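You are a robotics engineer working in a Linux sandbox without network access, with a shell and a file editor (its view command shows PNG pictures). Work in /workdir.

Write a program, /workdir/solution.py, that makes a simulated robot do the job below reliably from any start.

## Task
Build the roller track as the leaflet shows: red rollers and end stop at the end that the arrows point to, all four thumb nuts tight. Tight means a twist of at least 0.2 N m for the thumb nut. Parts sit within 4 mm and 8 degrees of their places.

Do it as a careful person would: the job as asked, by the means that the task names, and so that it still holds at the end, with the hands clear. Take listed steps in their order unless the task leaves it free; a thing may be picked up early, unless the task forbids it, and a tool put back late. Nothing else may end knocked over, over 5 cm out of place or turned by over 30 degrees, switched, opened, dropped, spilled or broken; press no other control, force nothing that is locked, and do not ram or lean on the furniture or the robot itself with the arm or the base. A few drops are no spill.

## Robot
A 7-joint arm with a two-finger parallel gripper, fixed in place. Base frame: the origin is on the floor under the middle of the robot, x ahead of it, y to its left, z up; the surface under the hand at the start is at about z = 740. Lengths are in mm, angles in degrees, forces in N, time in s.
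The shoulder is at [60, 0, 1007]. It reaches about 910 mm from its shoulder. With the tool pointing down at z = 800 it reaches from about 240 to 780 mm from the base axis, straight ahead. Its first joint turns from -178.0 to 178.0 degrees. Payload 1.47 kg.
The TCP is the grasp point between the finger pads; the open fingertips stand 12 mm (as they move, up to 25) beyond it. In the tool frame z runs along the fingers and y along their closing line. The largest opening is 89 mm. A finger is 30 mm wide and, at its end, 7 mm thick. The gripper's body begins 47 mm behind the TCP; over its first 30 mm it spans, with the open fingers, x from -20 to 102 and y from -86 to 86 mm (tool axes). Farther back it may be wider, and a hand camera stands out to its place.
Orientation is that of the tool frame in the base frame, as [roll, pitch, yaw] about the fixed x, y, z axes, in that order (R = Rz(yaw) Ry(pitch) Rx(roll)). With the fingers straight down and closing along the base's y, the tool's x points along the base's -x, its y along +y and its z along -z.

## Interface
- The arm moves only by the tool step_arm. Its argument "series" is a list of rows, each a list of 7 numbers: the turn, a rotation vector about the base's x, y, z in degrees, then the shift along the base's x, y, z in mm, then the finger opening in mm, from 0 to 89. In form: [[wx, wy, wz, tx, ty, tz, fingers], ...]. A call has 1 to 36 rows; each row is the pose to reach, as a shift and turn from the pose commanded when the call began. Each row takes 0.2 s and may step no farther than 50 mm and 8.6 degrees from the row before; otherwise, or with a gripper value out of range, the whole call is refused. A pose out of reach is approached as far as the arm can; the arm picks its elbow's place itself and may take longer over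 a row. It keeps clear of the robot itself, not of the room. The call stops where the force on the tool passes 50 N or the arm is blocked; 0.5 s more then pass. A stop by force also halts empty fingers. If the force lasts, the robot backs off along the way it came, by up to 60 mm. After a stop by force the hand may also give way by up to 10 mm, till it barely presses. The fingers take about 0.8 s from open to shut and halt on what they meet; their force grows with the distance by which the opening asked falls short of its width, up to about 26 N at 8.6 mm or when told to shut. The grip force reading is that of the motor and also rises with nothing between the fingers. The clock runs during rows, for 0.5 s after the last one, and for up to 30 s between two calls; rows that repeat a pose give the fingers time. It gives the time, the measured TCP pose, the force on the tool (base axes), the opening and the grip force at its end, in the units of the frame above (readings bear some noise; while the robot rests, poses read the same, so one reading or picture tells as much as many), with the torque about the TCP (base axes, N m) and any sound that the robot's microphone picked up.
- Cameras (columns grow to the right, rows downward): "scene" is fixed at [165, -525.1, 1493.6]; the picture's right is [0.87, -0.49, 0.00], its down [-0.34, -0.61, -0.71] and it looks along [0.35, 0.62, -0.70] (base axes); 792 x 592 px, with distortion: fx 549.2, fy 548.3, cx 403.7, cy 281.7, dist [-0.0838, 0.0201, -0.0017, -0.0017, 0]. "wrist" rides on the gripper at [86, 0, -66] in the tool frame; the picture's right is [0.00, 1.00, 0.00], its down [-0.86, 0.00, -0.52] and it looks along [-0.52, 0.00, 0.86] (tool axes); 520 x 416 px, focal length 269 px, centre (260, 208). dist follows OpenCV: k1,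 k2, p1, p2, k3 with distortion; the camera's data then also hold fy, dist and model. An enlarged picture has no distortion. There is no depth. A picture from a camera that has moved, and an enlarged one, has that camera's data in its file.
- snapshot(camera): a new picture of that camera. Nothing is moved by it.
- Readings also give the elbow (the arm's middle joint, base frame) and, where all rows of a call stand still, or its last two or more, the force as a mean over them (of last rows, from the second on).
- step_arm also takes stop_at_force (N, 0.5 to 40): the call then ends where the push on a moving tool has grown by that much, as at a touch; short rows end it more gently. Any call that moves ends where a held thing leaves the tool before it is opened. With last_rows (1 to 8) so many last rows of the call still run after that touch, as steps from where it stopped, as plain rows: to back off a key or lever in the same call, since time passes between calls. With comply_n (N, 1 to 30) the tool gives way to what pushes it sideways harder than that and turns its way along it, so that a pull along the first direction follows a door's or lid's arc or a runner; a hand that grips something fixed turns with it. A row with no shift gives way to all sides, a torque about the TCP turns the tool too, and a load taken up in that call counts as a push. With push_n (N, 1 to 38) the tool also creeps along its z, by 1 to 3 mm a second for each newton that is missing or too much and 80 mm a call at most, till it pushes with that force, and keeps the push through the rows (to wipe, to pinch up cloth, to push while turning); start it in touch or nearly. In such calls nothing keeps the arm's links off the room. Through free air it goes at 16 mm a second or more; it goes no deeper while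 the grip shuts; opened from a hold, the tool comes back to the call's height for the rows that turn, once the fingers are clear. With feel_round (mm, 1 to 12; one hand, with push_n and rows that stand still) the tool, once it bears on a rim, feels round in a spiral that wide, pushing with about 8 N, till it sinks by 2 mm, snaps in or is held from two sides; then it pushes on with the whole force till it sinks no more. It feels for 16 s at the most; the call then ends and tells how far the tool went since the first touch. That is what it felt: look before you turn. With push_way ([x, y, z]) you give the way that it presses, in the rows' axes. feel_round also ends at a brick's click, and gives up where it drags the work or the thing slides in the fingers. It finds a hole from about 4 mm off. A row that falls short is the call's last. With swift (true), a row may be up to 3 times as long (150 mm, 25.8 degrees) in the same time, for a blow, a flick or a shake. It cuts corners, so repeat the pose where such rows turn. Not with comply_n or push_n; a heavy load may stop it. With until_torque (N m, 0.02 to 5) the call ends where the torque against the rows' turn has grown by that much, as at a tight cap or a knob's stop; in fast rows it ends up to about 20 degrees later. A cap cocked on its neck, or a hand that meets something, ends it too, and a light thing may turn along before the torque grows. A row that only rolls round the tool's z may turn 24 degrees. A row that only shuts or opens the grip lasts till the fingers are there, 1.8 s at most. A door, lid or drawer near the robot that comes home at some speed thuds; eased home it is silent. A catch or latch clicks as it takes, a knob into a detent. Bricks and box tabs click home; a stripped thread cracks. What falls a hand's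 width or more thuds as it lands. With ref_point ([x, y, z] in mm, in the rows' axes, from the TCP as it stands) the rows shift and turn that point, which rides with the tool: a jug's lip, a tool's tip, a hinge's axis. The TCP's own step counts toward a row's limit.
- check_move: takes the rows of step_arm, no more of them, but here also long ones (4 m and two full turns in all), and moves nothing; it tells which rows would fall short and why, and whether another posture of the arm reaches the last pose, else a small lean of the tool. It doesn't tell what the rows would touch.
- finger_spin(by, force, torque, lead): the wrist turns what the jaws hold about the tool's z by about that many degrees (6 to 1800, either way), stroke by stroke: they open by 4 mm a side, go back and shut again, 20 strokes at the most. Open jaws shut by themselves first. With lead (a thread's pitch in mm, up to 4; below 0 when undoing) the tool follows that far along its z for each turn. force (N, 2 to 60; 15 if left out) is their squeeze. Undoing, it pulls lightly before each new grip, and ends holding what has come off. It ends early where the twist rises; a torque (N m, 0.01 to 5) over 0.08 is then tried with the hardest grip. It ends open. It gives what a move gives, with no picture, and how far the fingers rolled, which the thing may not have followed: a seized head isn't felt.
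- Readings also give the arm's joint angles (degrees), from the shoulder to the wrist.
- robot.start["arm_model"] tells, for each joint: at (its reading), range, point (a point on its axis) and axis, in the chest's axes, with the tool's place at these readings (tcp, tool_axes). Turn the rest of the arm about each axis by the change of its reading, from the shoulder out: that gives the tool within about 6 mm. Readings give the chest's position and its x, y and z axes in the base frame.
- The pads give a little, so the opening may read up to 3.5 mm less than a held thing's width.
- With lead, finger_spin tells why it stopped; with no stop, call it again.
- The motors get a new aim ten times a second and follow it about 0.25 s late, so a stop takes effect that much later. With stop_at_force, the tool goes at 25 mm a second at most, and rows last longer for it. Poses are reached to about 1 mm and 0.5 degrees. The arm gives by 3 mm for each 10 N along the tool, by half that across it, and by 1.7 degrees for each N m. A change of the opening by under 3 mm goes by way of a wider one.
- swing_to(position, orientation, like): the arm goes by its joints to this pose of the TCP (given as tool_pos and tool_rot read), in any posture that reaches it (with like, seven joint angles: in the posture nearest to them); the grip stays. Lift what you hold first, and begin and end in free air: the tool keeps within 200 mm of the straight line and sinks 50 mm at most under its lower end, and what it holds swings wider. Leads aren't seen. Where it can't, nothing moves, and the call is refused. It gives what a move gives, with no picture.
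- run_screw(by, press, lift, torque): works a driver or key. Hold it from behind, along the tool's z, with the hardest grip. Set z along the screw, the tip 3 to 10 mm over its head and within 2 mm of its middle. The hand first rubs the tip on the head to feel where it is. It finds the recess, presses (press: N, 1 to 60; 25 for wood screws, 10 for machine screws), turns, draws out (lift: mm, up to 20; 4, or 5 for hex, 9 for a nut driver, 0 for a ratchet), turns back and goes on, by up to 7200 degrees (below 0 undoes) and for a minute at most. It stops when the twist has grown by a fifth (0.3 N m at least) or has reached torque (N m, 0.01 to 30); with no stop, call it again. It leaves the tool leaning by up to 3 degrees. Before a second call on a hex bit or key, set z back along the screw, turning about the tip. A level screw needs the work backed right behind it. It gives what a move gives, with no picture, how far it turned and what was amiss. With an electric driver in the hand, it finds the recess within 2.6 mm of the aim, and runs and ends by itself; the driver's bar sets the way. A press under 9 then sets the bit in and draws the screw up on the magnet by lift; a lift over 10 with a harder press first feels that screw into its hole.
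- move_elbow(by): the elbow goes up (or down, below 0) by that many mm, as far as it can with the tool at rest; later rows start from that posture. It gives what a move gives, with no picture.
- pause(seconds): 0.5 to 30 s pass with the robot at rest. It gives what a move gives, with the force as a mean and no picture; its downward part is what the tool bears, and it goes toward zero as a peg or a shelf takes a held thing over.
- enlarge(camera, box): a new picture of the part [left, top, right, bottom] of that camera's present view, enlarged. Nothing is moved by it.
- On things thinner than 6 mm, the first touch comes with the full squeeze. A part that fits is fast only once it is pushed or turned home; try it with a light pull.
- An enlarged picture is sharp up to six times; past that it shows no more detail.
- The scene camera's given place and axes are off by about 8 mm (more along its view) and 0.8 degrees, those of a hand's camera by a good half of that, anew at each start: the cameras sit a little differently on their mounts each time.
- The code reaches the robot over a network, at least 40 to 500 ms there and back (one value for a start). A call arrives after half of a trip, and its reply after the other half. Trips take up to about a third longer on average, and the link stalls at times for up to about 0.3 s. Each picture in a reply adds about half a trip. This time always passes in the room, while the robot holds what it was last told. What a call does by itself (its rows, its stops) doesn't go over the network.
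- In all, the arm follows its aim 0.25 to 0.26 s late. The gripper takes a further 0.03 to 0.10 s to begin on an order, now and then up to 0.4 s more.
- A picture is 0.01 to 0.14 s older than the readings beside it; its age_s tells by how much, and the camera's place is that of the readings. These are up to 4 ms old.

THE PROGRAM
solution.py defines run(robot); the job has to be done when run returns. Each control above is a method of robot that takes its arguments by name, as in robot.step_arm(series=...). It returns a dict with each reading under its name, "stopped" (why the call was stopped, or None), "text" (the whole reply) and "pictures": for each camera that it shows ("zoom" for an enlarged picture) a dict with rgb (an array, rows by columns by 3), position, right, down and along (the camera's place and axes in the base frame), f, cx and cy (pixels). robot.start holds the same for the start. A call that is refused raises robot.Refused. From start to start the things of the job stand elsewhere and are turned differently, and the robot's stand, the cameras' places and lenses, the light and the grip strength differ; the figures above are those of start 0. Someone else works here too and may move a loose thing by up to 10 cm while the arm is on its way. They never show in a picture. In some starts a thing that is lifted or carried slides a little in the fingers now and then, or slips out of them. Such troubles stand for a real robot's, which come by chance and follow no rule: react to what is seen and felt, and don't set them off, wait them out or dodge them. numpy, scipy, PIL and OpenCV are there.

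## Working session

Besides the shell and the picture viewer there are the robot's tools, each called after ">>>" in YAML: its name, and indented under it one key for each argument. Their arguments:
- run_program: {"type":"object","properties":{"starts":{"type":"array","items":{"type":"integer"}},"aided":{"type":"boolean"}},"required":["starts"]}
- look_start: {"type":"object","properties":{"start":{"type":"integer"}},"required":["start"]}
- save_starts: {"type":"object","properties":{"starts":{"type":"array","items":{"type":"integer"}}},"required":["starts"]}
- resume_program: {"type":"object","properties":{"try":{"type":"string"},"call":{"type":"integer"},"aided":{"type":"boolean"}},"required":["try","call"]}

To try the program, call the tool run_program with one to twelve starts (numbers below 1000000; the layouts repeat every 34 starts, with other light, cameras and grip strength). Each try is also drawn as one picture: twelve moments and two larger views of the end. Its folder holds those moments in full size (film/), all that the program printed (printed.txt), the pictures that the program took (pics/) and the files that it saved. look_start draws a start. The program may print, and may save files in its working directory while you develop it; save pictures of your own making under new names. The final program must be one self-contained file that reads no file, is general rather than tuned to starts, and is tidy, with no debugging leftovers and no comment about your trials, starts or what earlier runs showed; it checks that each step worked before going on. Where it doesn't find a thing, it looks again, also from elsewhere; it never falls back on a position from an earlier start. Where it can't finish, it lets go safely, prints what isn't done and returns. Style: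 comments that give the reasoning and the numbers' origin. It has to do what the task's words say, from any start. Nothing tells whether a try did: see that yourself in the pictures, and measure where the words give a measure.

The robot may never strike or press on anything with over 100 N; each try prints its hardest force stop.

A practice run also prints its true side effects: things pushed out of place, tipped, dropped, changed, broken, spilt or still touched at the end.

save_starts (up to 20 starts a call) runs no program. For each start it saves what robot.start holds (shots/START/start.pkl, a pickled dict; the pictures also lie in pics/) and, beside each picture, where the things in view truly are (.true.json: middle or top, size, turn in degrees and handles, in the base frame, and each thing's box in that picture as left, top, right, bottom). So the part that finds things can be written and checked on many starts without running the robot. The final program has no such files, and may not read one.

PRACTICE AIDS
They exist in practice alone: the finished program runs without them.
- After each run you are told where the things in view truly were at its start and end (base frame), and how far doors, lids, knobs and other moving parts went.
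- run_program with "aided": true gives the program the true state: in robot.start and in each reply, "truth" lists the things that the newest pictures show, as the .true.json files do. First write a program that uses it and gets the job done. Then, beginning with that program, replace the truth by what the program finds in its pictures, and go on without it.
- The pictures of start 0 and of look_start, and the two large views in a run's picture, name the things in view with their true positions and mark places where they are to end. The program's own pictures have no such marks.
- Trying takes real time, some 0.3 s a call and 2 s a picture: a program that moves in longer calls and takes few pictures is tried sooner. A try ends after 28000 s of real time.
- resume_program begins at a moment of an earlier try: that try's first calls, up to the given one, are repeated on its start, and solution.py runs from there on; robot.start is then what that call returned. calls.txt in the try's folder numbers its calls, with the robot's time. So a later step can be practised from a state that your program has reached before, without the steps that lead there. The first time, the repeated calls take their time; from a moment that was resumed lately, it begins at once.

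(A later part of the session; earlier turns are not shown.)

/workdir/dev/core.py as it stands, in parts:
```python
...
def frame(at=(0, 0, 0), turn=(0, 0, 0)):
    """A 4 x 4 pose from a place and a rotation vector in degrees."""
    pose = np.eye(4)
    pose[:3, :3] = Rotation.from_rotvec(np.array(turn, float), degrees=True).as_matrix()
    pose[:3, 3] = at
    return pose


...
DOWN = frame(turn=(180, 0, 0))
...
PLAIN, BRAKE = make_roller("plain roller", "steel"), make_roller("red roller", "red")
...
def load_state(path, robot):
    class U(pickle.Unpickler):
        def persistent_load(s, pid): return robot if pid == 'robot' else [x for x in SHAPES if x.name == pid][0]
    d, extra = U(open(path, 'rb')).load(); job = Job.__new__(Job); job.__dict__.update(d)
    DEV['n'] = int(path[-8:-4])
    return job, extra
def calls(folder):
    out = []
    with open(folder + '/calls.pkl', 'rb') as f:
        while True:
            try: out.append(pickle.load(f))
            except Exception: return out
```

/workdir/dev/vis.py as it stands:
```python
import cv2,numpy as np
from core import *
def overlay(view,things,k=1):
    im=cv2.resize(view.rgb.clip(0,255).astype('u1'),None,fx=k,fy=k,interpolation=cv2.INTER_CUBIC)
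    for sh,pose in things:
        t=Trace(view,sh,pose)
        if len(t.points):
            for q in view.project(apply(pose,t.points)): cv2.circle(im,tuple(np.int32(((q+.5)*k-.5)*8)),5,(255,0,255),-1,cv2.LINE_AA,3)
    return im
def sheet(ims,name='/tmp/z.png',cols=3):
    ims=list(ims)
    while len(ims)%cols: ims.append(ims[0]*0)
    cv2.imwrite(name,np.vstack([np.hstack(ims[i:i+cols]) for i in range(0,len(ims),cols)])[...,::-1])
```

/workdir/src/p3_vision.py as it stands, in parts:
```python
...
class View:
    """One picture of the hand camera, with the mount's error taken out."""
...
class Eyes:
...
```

```bash
cd /workdir && grep -v cand runs/006_start0/dev.log | cut -c1-260 | head -110; cat > dev/sheet.py <<'E'
import sys,glob,cv2,numpy as np
d=sys.argv[1]; ns=list(map(int,sys.argv[2:]))
fs=sorted(glob.glob(d+'/fit/*.jpg'))
if len(ns)==2 and ns[1]<0: fs=[f for f in fs if int(f[-8:-4])>=ns[0]][:-ns[1]]
elif ns: fs=[f for f in fs if int(f[-8:-4]) in ns]
ims=[cv2.imread(f) for f in fs[:12]]
cols=3 if len(ims)>4 else 2
if len(ims)>6: ims=[cv2.resize(i,(500,400),interpolation=cv2.INTER_AREA) for i in ims]; cols=4
elif len(ims)>4: ims=[cv2.resize(i,(650,520),interpolation=cv2.INTER_AREA) for i in ims]
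while len(ims)%cols: ims.append(ims[0]*0)
cv2.imwrite('/tmp/z.png',np.vstack([np.hstack(ims[i:i+cols]) for i in range(0,len(ims),cols)]))
E
python3 dev/sheet.py runs/006_start0 0 -6
```

```text
travel 80 0 [ 480.46  330.   1128.58] -0.00
   #1 swing  t 4.50 [480.3, 330.2, 1128.6] [-180.0, -31.3, 0.1] F [-0.1, 0.2, 0.1] g 88.70 0.10
travel 80 0 [ 480.46    0.   1128.58] -0.00
   #3 swing  t 6.80 [479.9, -0.3, 1128.2] [-179.8, -31.1, 0.2] F [0.7, 0.7, -0.2] g 88.70 0.00
travel 80 0 [ 480.46 -330.   1128.58] -0.00
   #5 swing  t 8.90 [480.2, -330.5, 1128.1] [-179.6, -31.3, -0.2] F [-0.2, -0.9, -1.2] g 88.70 0.10
travel 80 0 [610.45 114.04 991.72] -90.00
   #7 swing  t 16.80 [610.2, 113.7, 991.3] [-179.8, -26.2, -90.0] F [-0.4, 0.9, 0.9] g 88.70 0.10
travel 80 0 [598.26  61.1  880.37] -110.00
   #10 swing  t 18.60 [598.2, 61.5, 880.5] [180.0, 3.8, -110.0] F [-0.2, -0.3, 0.5] g 88.70 0.00
travel 80 0 [557.24  94.58 915.09] -0.00
   #13 swing  t 21.10 [556.8, 95.0, 915.3] [179.7, -36.3, 0.2] F [0.1, 0.0, 1.0] g 88.70 0.10
travel 80 0 [598.26 128.06 880.37] 110.00
   #16 swing  t 25.10 [598.7, 127.9, 880.3] [180.0, 3.8, 110.0] F [0.2, 0.5, -0.1] g 88.70 0.00
travel 80 0 [610.45  75.12 991.72] 90.00
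   #19 swing  t 27.00 [610.5, 74.9, 991.3] [180.0, -26.0, 90.0] F [-0.5, -0.8, -0.1] g 88.70 0.10
arrows [np.float32(-160.0), np.float32(135.71094)]
arrows [np.float32(136.0957), np.float32(-160.0)]
base [612.1   96.13 740.14] -87.52 (0.62 0.99 1.00) 10 [ 3.24 -3.32  3.19] [-0.12 -0.49 -0.32]
stock [('guide bar', [-0.0, 1.0]), ('guide bar', [0.0, 1.0]), ('thumb nut', [nan, nan]), ('thumb nut', [nan, nan]), ('thumb nut', [nan, nan]), ('notched rail', [-0.0, 1.0]), ('thumb nut', [nan, nan]), ('tray sensor', [-0.0, 2.0]), ('end stop', [-0.0, 1.0]), ('
===== 0 notched rail 21
grasp 0.44 30 [ 0.    0.   34.13] [-0.  0.  0.]
travel 80 0 [564.4  325.34 844.9 ] 2.05
   #22 swing  t 46.50 [563.9, 325.3, 844.5] [179.8, 0.1, 2.2] F [0.1, -0.4, -0.7] g 88.70 0.10
check notched rail 0.78 0.98 0.83 moved [-0.23 -0.37  0.1 ] [ 0. -0.  0.] err [-0.8  1.   0.1  0.1]
grasp 0.00 30 [ 0.    0.   34.13] [-0.  0.  0.]
   #24 step_ [0.2, -0.1, -0.1, 0.3, -0.3, -43.3, 30.0] t 48.00 [564.7, 324.3, 801.6] [-179.7, -0.2, 1.7] F [-0.6, -0.2, -0.1] g 30.00 0.10
check notched rail 0.81 0.97 0.81 moved [-0.17 -0.35 -0.07] [-0. -0.  0.] err [-1.   0.6  0.1  0.1]
   #26 step_ [-0.3, 0.2, 0.4, -0.7, 0.3, -0.5, 30.0] t 49.20 [563.8, 324.7, 801.5] [179.9, 0.1, 2.3] F [-0.7, 0.4, -0.4] g 30.00 0.10
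   #27 step_ [0.1, -0.1, -0.2, 0.2, -0.1, -27.2, 30.0] t 51.10 [565.3, 324.2, 773.5] [179.9, 0.1, 2.2] F [0.1, -0.7, -0.7] g 30.00 0.00
   #28 step_ [0.0, 0.0, 0.0, 0.0, 0.0, 0.0, 0.0] t 52.30 [565.5, 324.2, 773.6] [179.9, 0.0, 2.2] F [-0.2, 0.5, 2.1] g 18.10 26.20
   #29 step_ [0.0, -0.0, -0.0, 0.0, 0.0, 16.0, 0.0] t 53.40 [565.2, 324.5, 789.2] [179.9, 0.1, 2.3] F [0.0, -0.7, -2.0] g 18.10 26.10
travel 80 0 [658.66  96.69 853.44] -87.38
   #30 step_ [-0.0, 0.0, 0.0, 0.0, 0.0, 64.5, 0.0] t 54.70 [564.1, 324.5, 853.4] [179.9, 0.1, 2.2] F [-0.1, -1.1, -3.0] g 18.10 25.70
   #31 swing  t 56.80 [658.4, 96.6, 853.7] [180.0, 0.1, -87.2] F [0.1, -0.1, -1.4] g 18.10 26.00
measure (0.79 0.98 0.68) slid [ 0.19 -0.41 -0.4 ] [0.04 0.19 0.06] base [0.12 0.21 0.03] 0.02 err [ 0.5  1.1 -0.  -0.3]
   #33 step_ [-0.3, 0.1, -0.2, 0.8, 0.0, -10.9, 0.0] t 58.10 [658.9, 96.7, 842.2] [179.7, -0.4, -87.6] F [0.6, 0.3, -2.4] g 18.10 25.70
measure (0.79 0.99 0.68) slid [ 0.14 -0.01  0.17] [ 0.   -0.1   0.01] base [ 0.1  -0.11  0.1 ] 0.03 err [-0.3  0.9 -0.5  0.4]
   #35 step_ [0.3, -0.1, 0.1, 0.2, 0.1, 0.6, 0.0] t 59.30 [658.9, 96.8, 842.7] [179.9, 0.1, -87.6] F [-0.2, 0.5, -1.9] g 18.10 25.90
   #36 step_ [0.0, 0.0, 0.0, 0.0, 0.0, -63.0, 0.0] t 63.90 [659.8, 97.4, 784.0] [179.9, 0.0, -87.6] F [0.3, 0.5, -2.5] g 18.10 25.90 stopped in row 18: the force on the tool changed by as much as was asked; the commanded pose now lies on the row's line, as far
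lower 0.09 [0.3, 0.5, -2.5] [0.04, -0.02, -0.03] [-0.35 -0.83 -0.1 ]
   #37 step_ [0.0, 0.0, 0.0, 0.0, 0.0, 0.0, 23.0] t 64.90 [658.9, 97.4, 784.0] [179.9, 0.0, -87.6] F [-0.3, -0.8, 0.2] g 22.20 0.00
   #38 step_ [0.0, 0.0, -0.0, 0.0, 0.0, 45.0, 23.0] t 66.10 [659.3, 97.4, 828.9] [179.9, 0.0, -87.6] F [0.2, -0.3, -0.7] g 23.00 0.20
seated (0.78 0.97 0.51) [0.02 0.61 0.31] [-0.   -0.07 -0.12] err [-0.1  0.2  1.   0.4]
===== 1 notched rail 39
grasp 0.44 30 [ 0.    0.   34.13] [-0.  0.  0.]
travel 80 0 [549.93 370.01 844.9 ] 0.02
   #40 step_ [0.0, 0.0, -0.0, 0.0, 0.0, 16.0, 30.0] t 67.80 [659.2, 97.5, 844.6] [179.9, 0.0, -87.6] F [1.3, 0.3, 0.5] g 29.50 0.00
   #41 swing  t 70.00 [549.9, 370.5, 844.8] [179.8, 0.1, 0.1] F [-0.3, -0.5, -0.5] g 29.50 0.00
check notched rail 0.91 0.95 0.83 moved [-0.37 -0.87 -0.07] [-0.   -0.   -0.09] err [-0.4  0.1 -0.2 -0.1]
grasp 0.00 30 [ 0.    0.   34.13] [-0.  0.  0.]
   #43 step_ [0.2, -0.1, -0.2, -0.3, -1.4, -44.0, 30.0] t 71.60 [549.5, 368.5, 800.2] [-179.9, 0.0, 0.0] F [-0.4, 0.8, -0.3] g 29.50 0.00
check notched rail 0.89 0.97 0.81 moved [-0.09 -0.05  0.13] [-0.    0.    0.05] err [-0.5  0.1 -0.1 -0. ]
   #45 step_ [-0.1, 0.0, -0.0, -0.0, 0.6, 0.8, 30.0] t 72.80 [550.3, 369.5, 801.9] [-179.8, 0.0, 0.0] F [-0.1, -0.2, -0.7] g 29.50 0.00
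   #46 step_ [-0.2, 0.0, -0.0, -0.8, -0.4, -27.7, 30.0] t 74.60 [548.5, 368.4, 773.5] [-179.9, 0.0, 0.0] F [-0.1, 0.3, 0.0] g 29.50 0.10
   #47 step_ [0.0, 0.0, 0.0, 0.0, 0.0, 0.0, 0.0] t 75.80 [548.6, 368.4, 773.7] [-179.9, 0.0, 0.0] F [-0.2, 0.0, 0.0] g 18.00 26.10
   #48 step_ [-0.0, 0.0, 0.0, 0.0, 0.0, 16.0, 0.0] t 76.80 [548.3, 368.2, 790.5] [-179.9, 0.0, 0.0] F [0.6, -0.2, -2.5] g 18.00 25.60
travel 80 0 [564.41  94.94 853.66] -87.50
   #49 step_ [-0.0, 0.0, 0.0, 0.0, 0.0, 63.2, 0.0] t 78.30 [548.0, 368.1, 852.5] [179.9, 0.0, -0.1] F [-0.4, -0.4, -1.4] g 18.00 26.00
   #50 swing  t 80.30 [563.7, 94.9, 853.3] [-180.0, 0.1, -87.4] F [0.0, -0.5, -2.4] g 18.00 26.50
measure (0.82 0.99 0.67) slid [ 0.8  -0.58  0.22] [ 0.05 -0.04 -0.  ] base [ 0.07 -0.26 -0.  ] -0.04 err [-0.3  0.4  0.7 -0.3]
   #52 step_ [-0.1, 0.0, -0.3, 1.2, 0.7, -10.6, 0.0] t 81.70 [564.9, 96.6, 843.2] [-179.9, 0.1, -87.7] F [0.2, 0.3, -2.0] g 18.00 26.00
measure (0.83 1.00 0.67) slid [ 0.07 -0.04  0.08] [-0.   -0.06  0.02] base [-0.01 -0.29 -0.15] -0.09 err [-0.5  0.1 -0.1  0.3]
   #54 step_ [-0.0, 0.0, 0.1, 0.3, -0.9, -1.0, 0.0] t 82.80 [565.4, 95.1, 842.4] [180.0, 0.1, -87.8] F [-0.1, -0.5, -1.8] g 18.00 25.80
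   #55 step_ [0.0, 0.0, 0.0, 0.0, 0.0, -63.0, 0.0] t 87.10 [565.9, 95.1, 783.8] [180.0, 0.1, -87.8] F [0.7, -0.2, -2.1] g 18.00 26.20 stopped in row 18: the force on the tool changed by as much as was asked; the commanded pose now lies on the row's line, as fa
lower 0.46 [0.7, -0.2, -2.1] [0.01, -0.05, -0.03] [ 0.8  -1.14 -0.46]
   #56 step_ [0.0, 0.0, 0.0, 0.0, 0.0, 0.0, 23.0] t 88.40 [566.1, 94.1, 783.5] [180.0, 0.1, -87.7] F [-0.5, 0.4, 0.4] g 22.50 0.10
   #57 step_ [-0.0, -0.0, -0.0, 0.0, 0.0, 45.0, 23.0] t 89.70 [566.8, 95.2, 830.1] [-179.9, 0.1, -87.7] F [0.7, -0.6, 0.3] g 22.80 0.00
seated (0.80 1.00 0.48) [-0.08  0.82  0.06] [-0.    0.09 -0.1 ] err [-0.4  1.4 -0.1  0.3]
===== 2 plain roller 58
grasp 0.06 34 [-0.   -0.   20.64] [ -0.  -0. 180.]
travel 80 0 [ 423.91 -261.68  844.54] -74.84
   #59 step_ [-0.0, 0.0, -0.0, 0.0, 0.0, 14.5, 34.0] t 91.40 [566.5, 95.2, 843.2] [-179.9, 0.1, -87.7] F [0.1, 0.3, 0.6] g 33.60 0.00
   #60 swing  t 93.60 [423.3, -261.5, 844.9] [-180.0, -0.1, -74.9] F [0.0, 0.6, 0.2] g 33.60 0.00
check plain roller 0.57 1.00 1.00 moved [-1.92 -0.13  0.  ] [-0.   -0.   -0.66] err [ 0.5 -0.5 -0.  -0.5]
grasp 0.00 34 [-0.   -0.   20.64] [ -0.  -0. 180.]
   #62 step_ [0.1, 0.0, -0.6, 1.2, -2.0, -43.9, 34.0] t 95.20 [424.6, -262.9, 800.7] [180.0, -0.1, -75.5] F [0.3, -1.1, 0.2] g 33.60 0.10
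check plain roller 0.66 1.00 1.00 moved [1.09 0.18 0.07] [-0.   0.   0.1] err [ 0.1  0.5  0.1 -0.4]
   #64 step_ [0.1, 0.0, 0.1, -0.5, 0.4, 0.3, 34.0] t 96.60 [424.6, -263.6, 800.9] [180.0, -0.1, -75.5] F [0.0, 0.3, 0.7] g 33.60 0.00
   #65 step_ [0.1, 0.0, 0.1, -0.5, 1.1, -21.2, 34.0] t 98.20 [424.3, -262.1, 779.2] [180.0, -0.1, -75.5] F [-0.1, 0.1, 0.7] g 33.60 0.10
   #66 step_ [0.0, 0.0, 0.0, 0.0, 0.0, 0.0, 0.0] t 99.30 [424.4, -261.9, 779.6] [180.0, 0.4, -75.4] F [0.0, 0.3, -0.1] g 22.30 25.80
   #67 step_ [0.0, 0.0, -0.0, 0.0, 0.0, 16.0, 0.0] t 100.30 [423.9, -261.4, 796.3] [-180.0, 0.3, -75.4] F [-0.5, 0.1, -0.4] g 22.30 26.20
travel 80 0 [606.44 215.45 851.38] 2.48
   #68 step_ [-0.0, 0.0, -0.0, 0.0, 0.0, 55.1, 0.0] t 101.60 [423.9, -261.8, 851.0] [-180.0, 0.3, -75.4] F [0.3, -0.6, -0.2] g 22.30 26.10
   #69 swing  t 103.60 [605.8, 216.6, 850.6] [-179.9, 0.4, 2.4] F [0.2, 0.3, -0.1] g 22.30 26.30
measure (0.47 0.59 1.00) slid [ 2.14 -0.42 -3.34] [-0.   -1.45  0.12] base [ 0.51 -0.21  0.28] -0.04 err [-2.  -0.3 -3.9  0.6]
   #71 step_ [-0.1, -1.4, -0.1, 2.2, -2.1, -39.7, 0.0] t 105.40 [608.2, 213.0, 811.2] [-180.0, -1.0, 2.4] F [0.0, 0.3, -0.9] g 22.30 25.70
measure (0.59 0.46 1.00) slid [ 0.04 -0.01  0.19] [-0.   -0.42 -0.1 ] base [ 0.04 -0.14  0.03] -0.04 err [-1.9  0.3 -3.4  0.4]
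   #73 step_ [-0.1, -0.4, -0.0, -0.4, 1.7, -0.4, 0.0] t 106.50 [607.8, 214.5, 811.2] [179.8, -1.4, 2.4] F [0.0, -0.8, -0.5] g 22.30 26.00
measure (0.62 0.54 1.00) slid [-0.01 -0.07  0.04] [-0.   -0.01  0.01] base [-0.01  0.04 -0.03] -0.06 err [-2.   0.9 -3.3  0.4]
   #75 step_ [0.2, -0.0, -0.0, 0.1, 0.1, -0.6, 0.0] t 107.70 [607.8, 214.5, 811.3] [179.8, -1.4, 2.4] F [0.2, -0.3, -0.9] g 22.30 25.70
   #76 step_ [0.0, 0.0, 0.0, 0.0, 0.0, -20.0, 0.0] t 110.30 [608.4, 215.0, 792.8] [179.8, -1.2, 2.4] F [-1.7, 0.3, 2.9] g 22.30 26.00
lower -1.99 [-1.7, 0.3, 2.9] [-0.02, 0.25, 0.02] [0.35 0.04 2.  ]
   #77 step_ [0.0, 0.0, 0.0, 0.0, 0.0, 0.0, 27.0] t 112.20 [608.3, 215.0, 792.8] [179.8, -1.0, 2.4] F [0.3, 0.1, -0.8] g 26.50 0.10
   #78 step_ [-0.0, -0.0, 0.0, 0.0, 0.0, 45.0, 27.0] t 113.40 [607.8, 215.0, 835.8] [179.9, -1.5, 2.4] F [0.0, -0.6, 0.7] g 26.90 0.10
seated (0.72 1.00 1.00) [-1.17 -0.43 -0.04] [ 0.   -0.02  0.03] err [-0.7  0.2  0.3  0.4]
===== 3 plain roller 79
grasp 0.39 34 [-0.   -0.   20.64] [ -0.  -0. 180.]
travel 80 0 [ 464.6  -251.25  844.54] -74.71
   #80 step_ [-0.0, -0.0, 0.0, 0.0, 0.0, 9.2, 34.0] t 115.30 [608.3, 214.3, 844.7] [179.9, -1.5, 2.4] F [0.2, -1.2, 0.2] g 33.60 0.10
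   #81 swing  t 117.30 [464.3, -251.6, 844.8] [-179.9, -0.1, -74.7] F [0.2, 0.6, 0.3] g 33.60 0.10
check plain roller 0.55 1.00 1.00 moved [-2.13  0.44 -0.07] [-0.    0.   -1.04] err [-0.3 -1.4 -0.2 -0.8]
grasp 0.01 34 [-0.   -0.   20.64] [ -0.  -0. 180.]
   #83 step_ [0.1, 0.1, -1.1, 0.4, -1.8, -44.1, 34.0] t 119.00 [466.1, -253.1, 800.0] [179.9, 0.1, -75.9] F [-0.2, 1.1, 0.3] g 33.60 0.10
check plain roller 0.64 1.00 1.00 moved [ 1.94 -0.02  0.04] [-0.    0.    0.35] err [-0.7  0.5 -0.2 -0.4]
   #85 step_ [-0.1, -0.1, 0.5, -1.8, 1.6, 0.8, 34.0] t 120.10 [463.8, -251.5, 801.0] [179.9, 0.1, -75.3] F [0.2, 0.2, -0.6] g 33.60 0.10
   #86 step_ [-0.1, -0.1, -0.1, 0.5, -0.0, -21.6, 34.0] t 121.70 [463.7, -251.4, 780.2] [-179.9, -0.2, -75.4] F [-0.5, 0.5, 0.2] g 33.60 0.00
   #87 step_ [0.0, 0.0, 0.0, 0.0, 0.0, 0.0, 0.0] t 123.00 [463.7, -251.5, 780.5] [-179.8, -0.2, -75.4] F [0.6, -0.4, 0.9] g 22.10 25.60
   #88 step_ [0.0, 0.0, 0.0, 0.0, 0.0, 16.0, 0.0] t 124.00 [463.4, -250.8, 794.9] [-179.8, -0.2, -75.4] F [-0.3, -0.2, -1.2] g 22.10 26.10
travel 80 0 [608.27 180.56 852.54] 2.48
```

View /tmp/z.png

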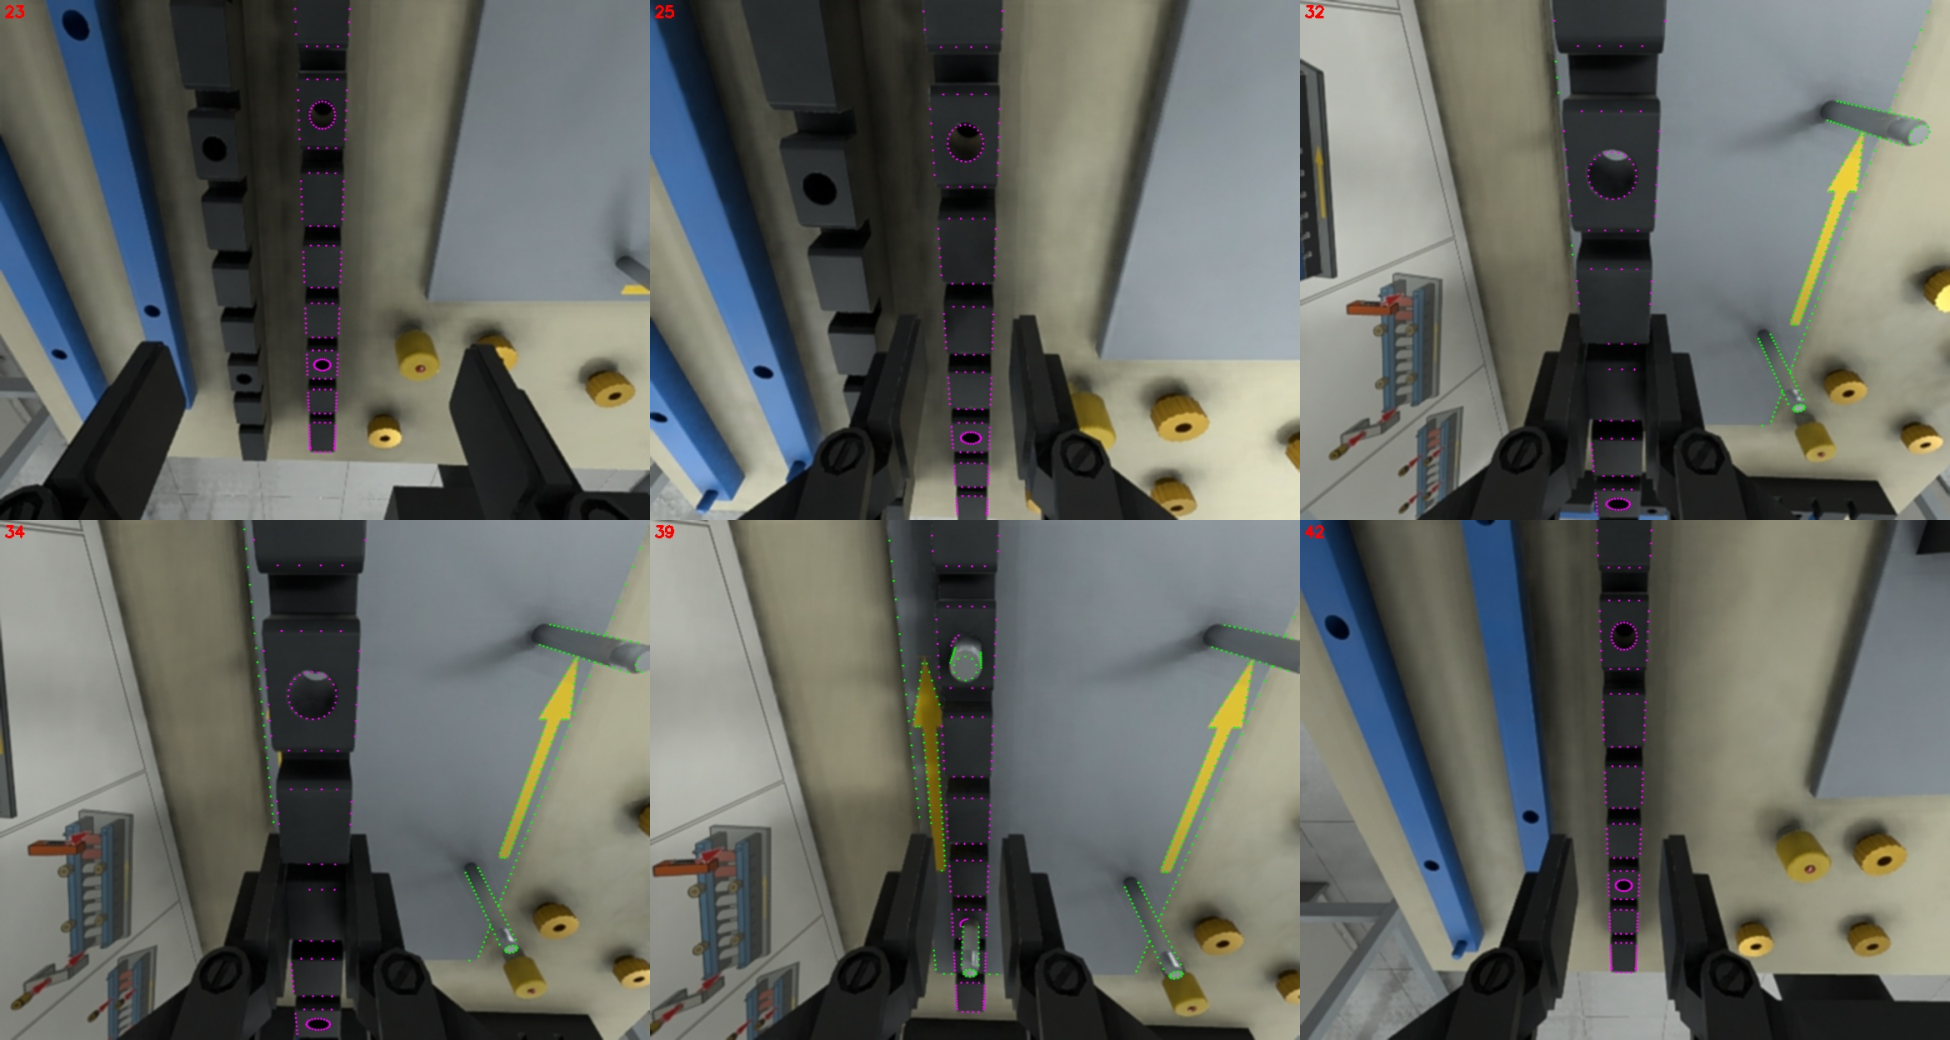

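```bash
cd /workdir && cat > /tmp/t9.py <<'E'
import sys; sys.path[:0]=['/workdir/dev']
from vis import *
C=calls(sys.argv[1]);E=Eyes()
last=None;cmd=None;tp=None
for i,(n,k,r) in enumerate(C):
    if n=='swing_to': cmd=np.array(k['position']);ok=True
    elif n=='step_arm' and cmd is not None:
        cmd=cmd+k['series'][-1][3:6]
        if r['stopped']: cmd=None
    if 'tool_pos' in r:
        tp=np.array(r['tool_pos'])
        if cmd is not None and i>21: print(i,n,'meas-cmd',tp-cmd,end='\n')
    elif n=='snapshot' and cmd is not None and i>21:
        v=View(r['pictures']['wrist'],30,E);print('        cam-cmd',v.tool[:3,3]-cmd,r['pictures']['wrist'].get('age_s'))
E
python3 /tmp/t9.py runs/006_start0 | head -70; python3 dev/sheet.py runs/006_start0 61 -6
```

```text
22 swing_to meas-cmd [-0.5  -0.04 -0.4 ]
        cam-cmd [-0.32  0.39  0.06] 0.118
24 step_arm meas-cmd [ 0.01 -0.69  0.04]
        cam-cmd [ 0.07 -0.52  0.1 ] 0.113
26 step_arm meas-cmd [-0.22 -0.59  0.45]
27 step_arm meas-cmd [ 1.05 -0.99 -0.34]
28 step_arm meas-cmd [ 1.25 -0.99 -0.24]
29 step_arm meas-cmd [ 0.95 -0.69 -0.64]
30 step_arm meas-cmd [-0.15 -0.69 -0.96]
31 swing_to meas-cmd [-0.26 -0.09  0.26]
        cam-cmd [-0.13  0.21  0.45] 0.102
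33 step_arm meas-cmd [-0.53 -0.01 -0.36]
        cam-cmd [-0.63  0.18 -0.25] 0.1
35 step_arm meas-cmd [-0.72 -0.03 -0.46]
41 swing_to meas-cmd [-0.03  0.49 -0.1 ]
        cam-cmd [-0.1   0.69 -0.26] 0.108
43 step_arm meas-cmd [-0.09 -0.15 -0.74]
        cam-cmd [-0.1   0.25 -0.98] 0.123
45 step_arm meas-cmd [0.74 0.26 0.19]
46 step_arm meas-cmd [-0.22 -0.43 -0.48]
47 step_arm meas-cmd [-0.12 -0.43 -0.28]
48 step_arm meas-cmd [-0.42 -0.63  0.52]
49 step_arm meas-cmd [-0.72 -0.73 -0.64]
50 swing_to meas-cmd [-0.71 -0.04 -0.36]
        cam-cmd [-0.92  0.09 -0.45] 0.116
52 step_arm meas-cmd [-0.75  0.99  0.17]
        cam-cmd [-1.23  1.16  0.29] 0.11
54 step_arm meas-cmd [-0.57  0.4   0.35]
60 swing_to meas-cmd [-0.61  0.18  0.36]
        cam-cmd [-0.29  0.1   0.25] 0.112
62 step_arm meas-cmd [-0.55  0.78  0.1 ]
        cam-cmd [-0.23  1.25 -0.03] 0.101
64 step_arm meas-cmd [-0.04 -0.33 -0.03]
65 step_arm meas-cmd [ 0.17  0.07 -0.53]
66 step_arm meas-cmd [ 0.27  0.27 -0.13]
67 step_arm meas-cmd [-0.23  0.77  0.57]
68 step_arm meas-cmd [-0.23  0.37  0.13]
69 swing_to meas-cmd [-0.64  1.15 -0.78]
        cam-cmd [-0.8   1.28 -0.36] 0.099
71 step_arm meas-cmd [-0.48 -0.3  -0.49]
        cam-cmd [-0.5   0.02 -0.38] 0.104
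73 step_arm meas-cmd [-0.51 -0.51 -0.08]
        cam-cmd [-0.42 -0.06  0.1 ] 0.091
75 step_arm meas-cmd [-0.62 -0.58  0.61]
76 step_arm meas-cmd [-0.02 -0.08  2.11]
77 step_arm meas-cmd [-0.12 -0.08  2.11]
78 step_arm meas-cmd [-0.62 -0.08  0.11]
        cam-cmd [-0.66  0.13  0.2 ] 0.112
80 step_arm meas-cmd [-0.12 -0.78 -0.15]
81 swing_to meas-cmd [-0.3  -0.35  0.26]
        cam-cmd [-0.46 -0.29 -0.06] 0.103
83 step_arm meas-cmd [ 1.05 -0.03 -0.47]
        cam-cmd [ 0.51  0.78 -0.77] 0.092
85 step_arm meas-cmd [ 0.57  0.   -0.23]
86 step_arm meas-cmd [-0.01  0.13  0.53]
87 step_arm meas-cmd [-0.01  0.03  0.83]
88 step_arm meas-cmd [-0.31  0.73 -0.77]
89 step_arm meas-cmd [-0.61  0.43 -0.41]
90 swing_to meas-cmd [ 0.23  0.04 -0.04]
        cam-cmd [-0.39  1.28 -0.87] 0.092
92 step_arm meas-cmd [-0.02  0.17 -0.8 ]
        cam-cmd [ 0.16  0.43 -0.91] 0.112
94 step_arm meas-cmd [ 0.33 -0.02  0.42]
        cam-cmd [ 0.13  0.33 -0.07] 0.099
96 step_arm meas-cmd [ 0.89 -0.18 -0.28]
```

View /tmp/z.png

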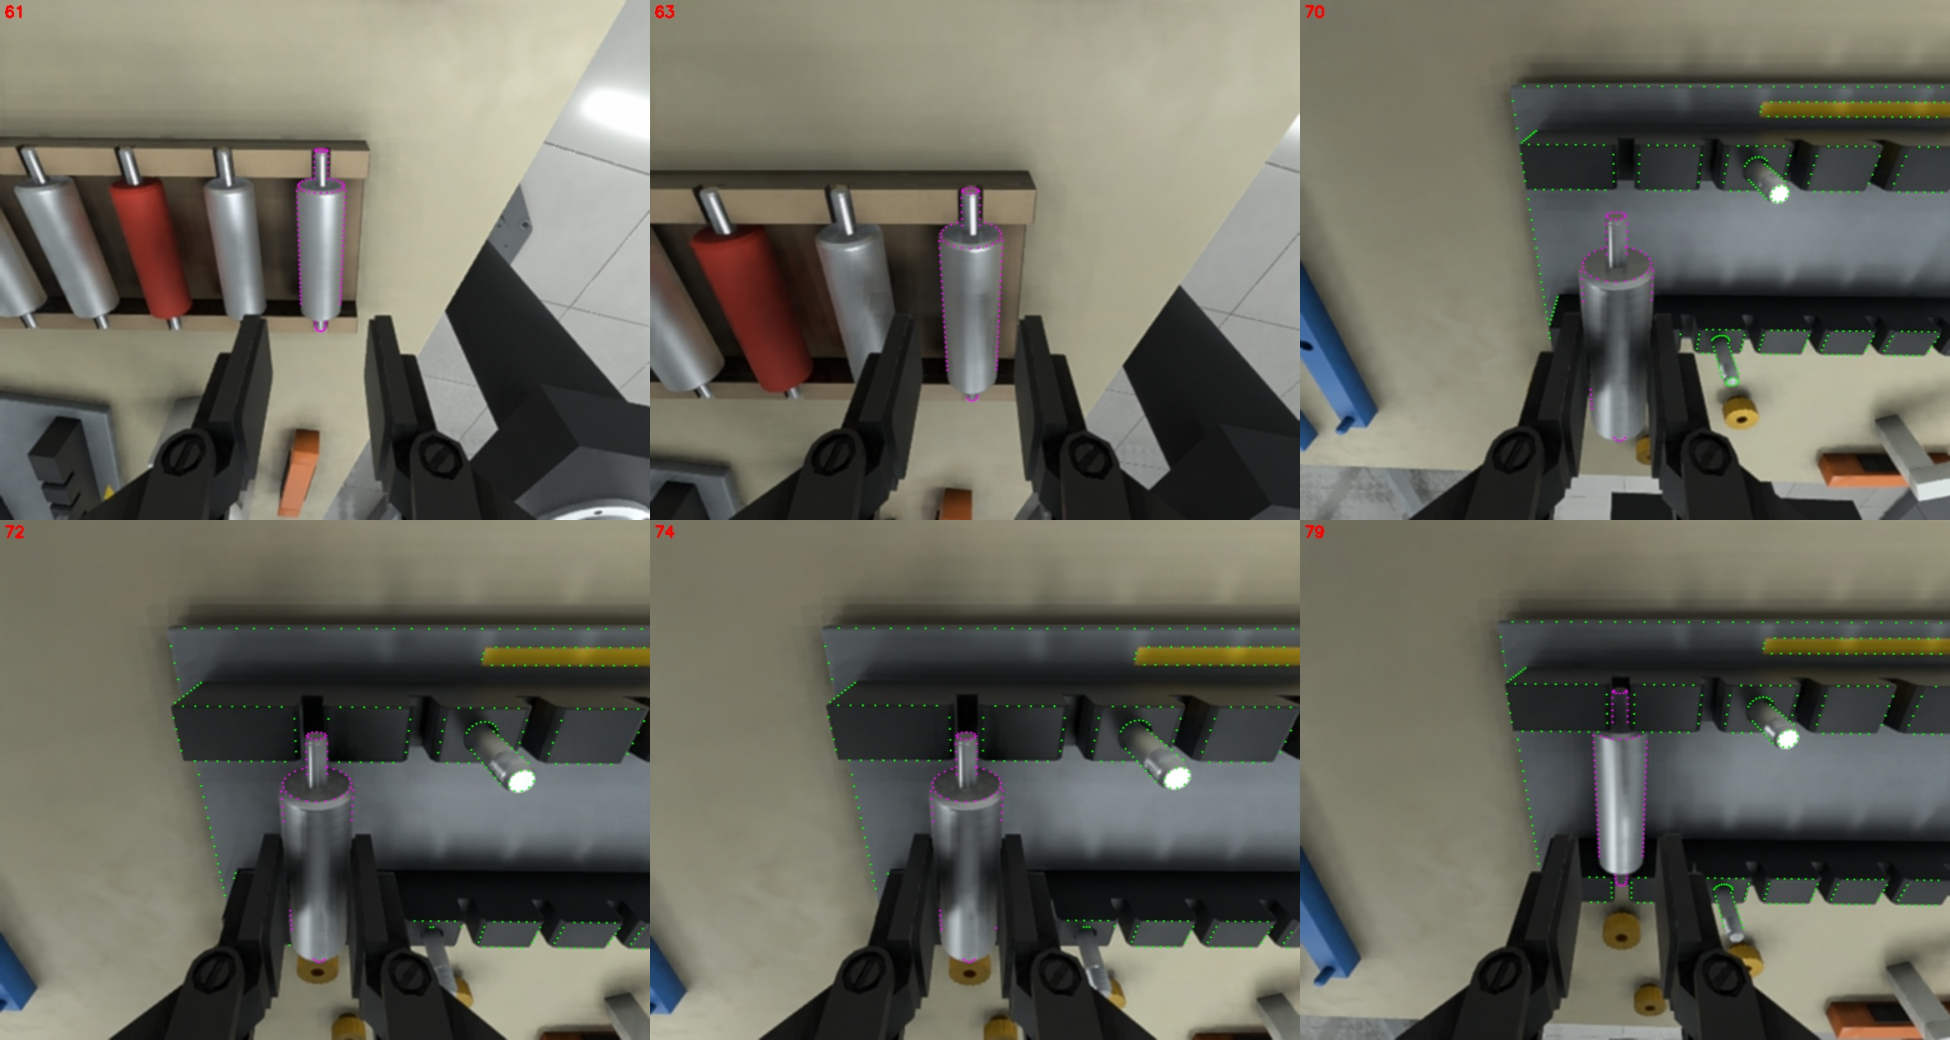

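```bash
cd /workdir && cat > /tmp/t10.py <<'E'
import sys; sys.path[:0]=['/workdir/dev']
from vis import *
d='runs/006_start0';C=calls(d);job,_=load_state(d+'/state_0058.pkl',None)
ims=[]
for i in (70,72,91):
    v=View(C[i][2]['pictures']['wrist'],22,job.eyes)
    P=v.tool@frame((0,0,20.64))@DOWN
    raw=cv2.resize(C[i][2]['pictures']['wrist']['rgb'],None,fx=4,fy=4,interpolation=cv2.INTER_CUBIC)
    im=overlay(v,[(PLAIN,P)],4)
    ims+=[raw[640:1440,850:1180],im[640:1440,850:1180]]
sheet(ims,cols=6)
E
python3 /tmp/t10.py
```

```text
(no output)
```

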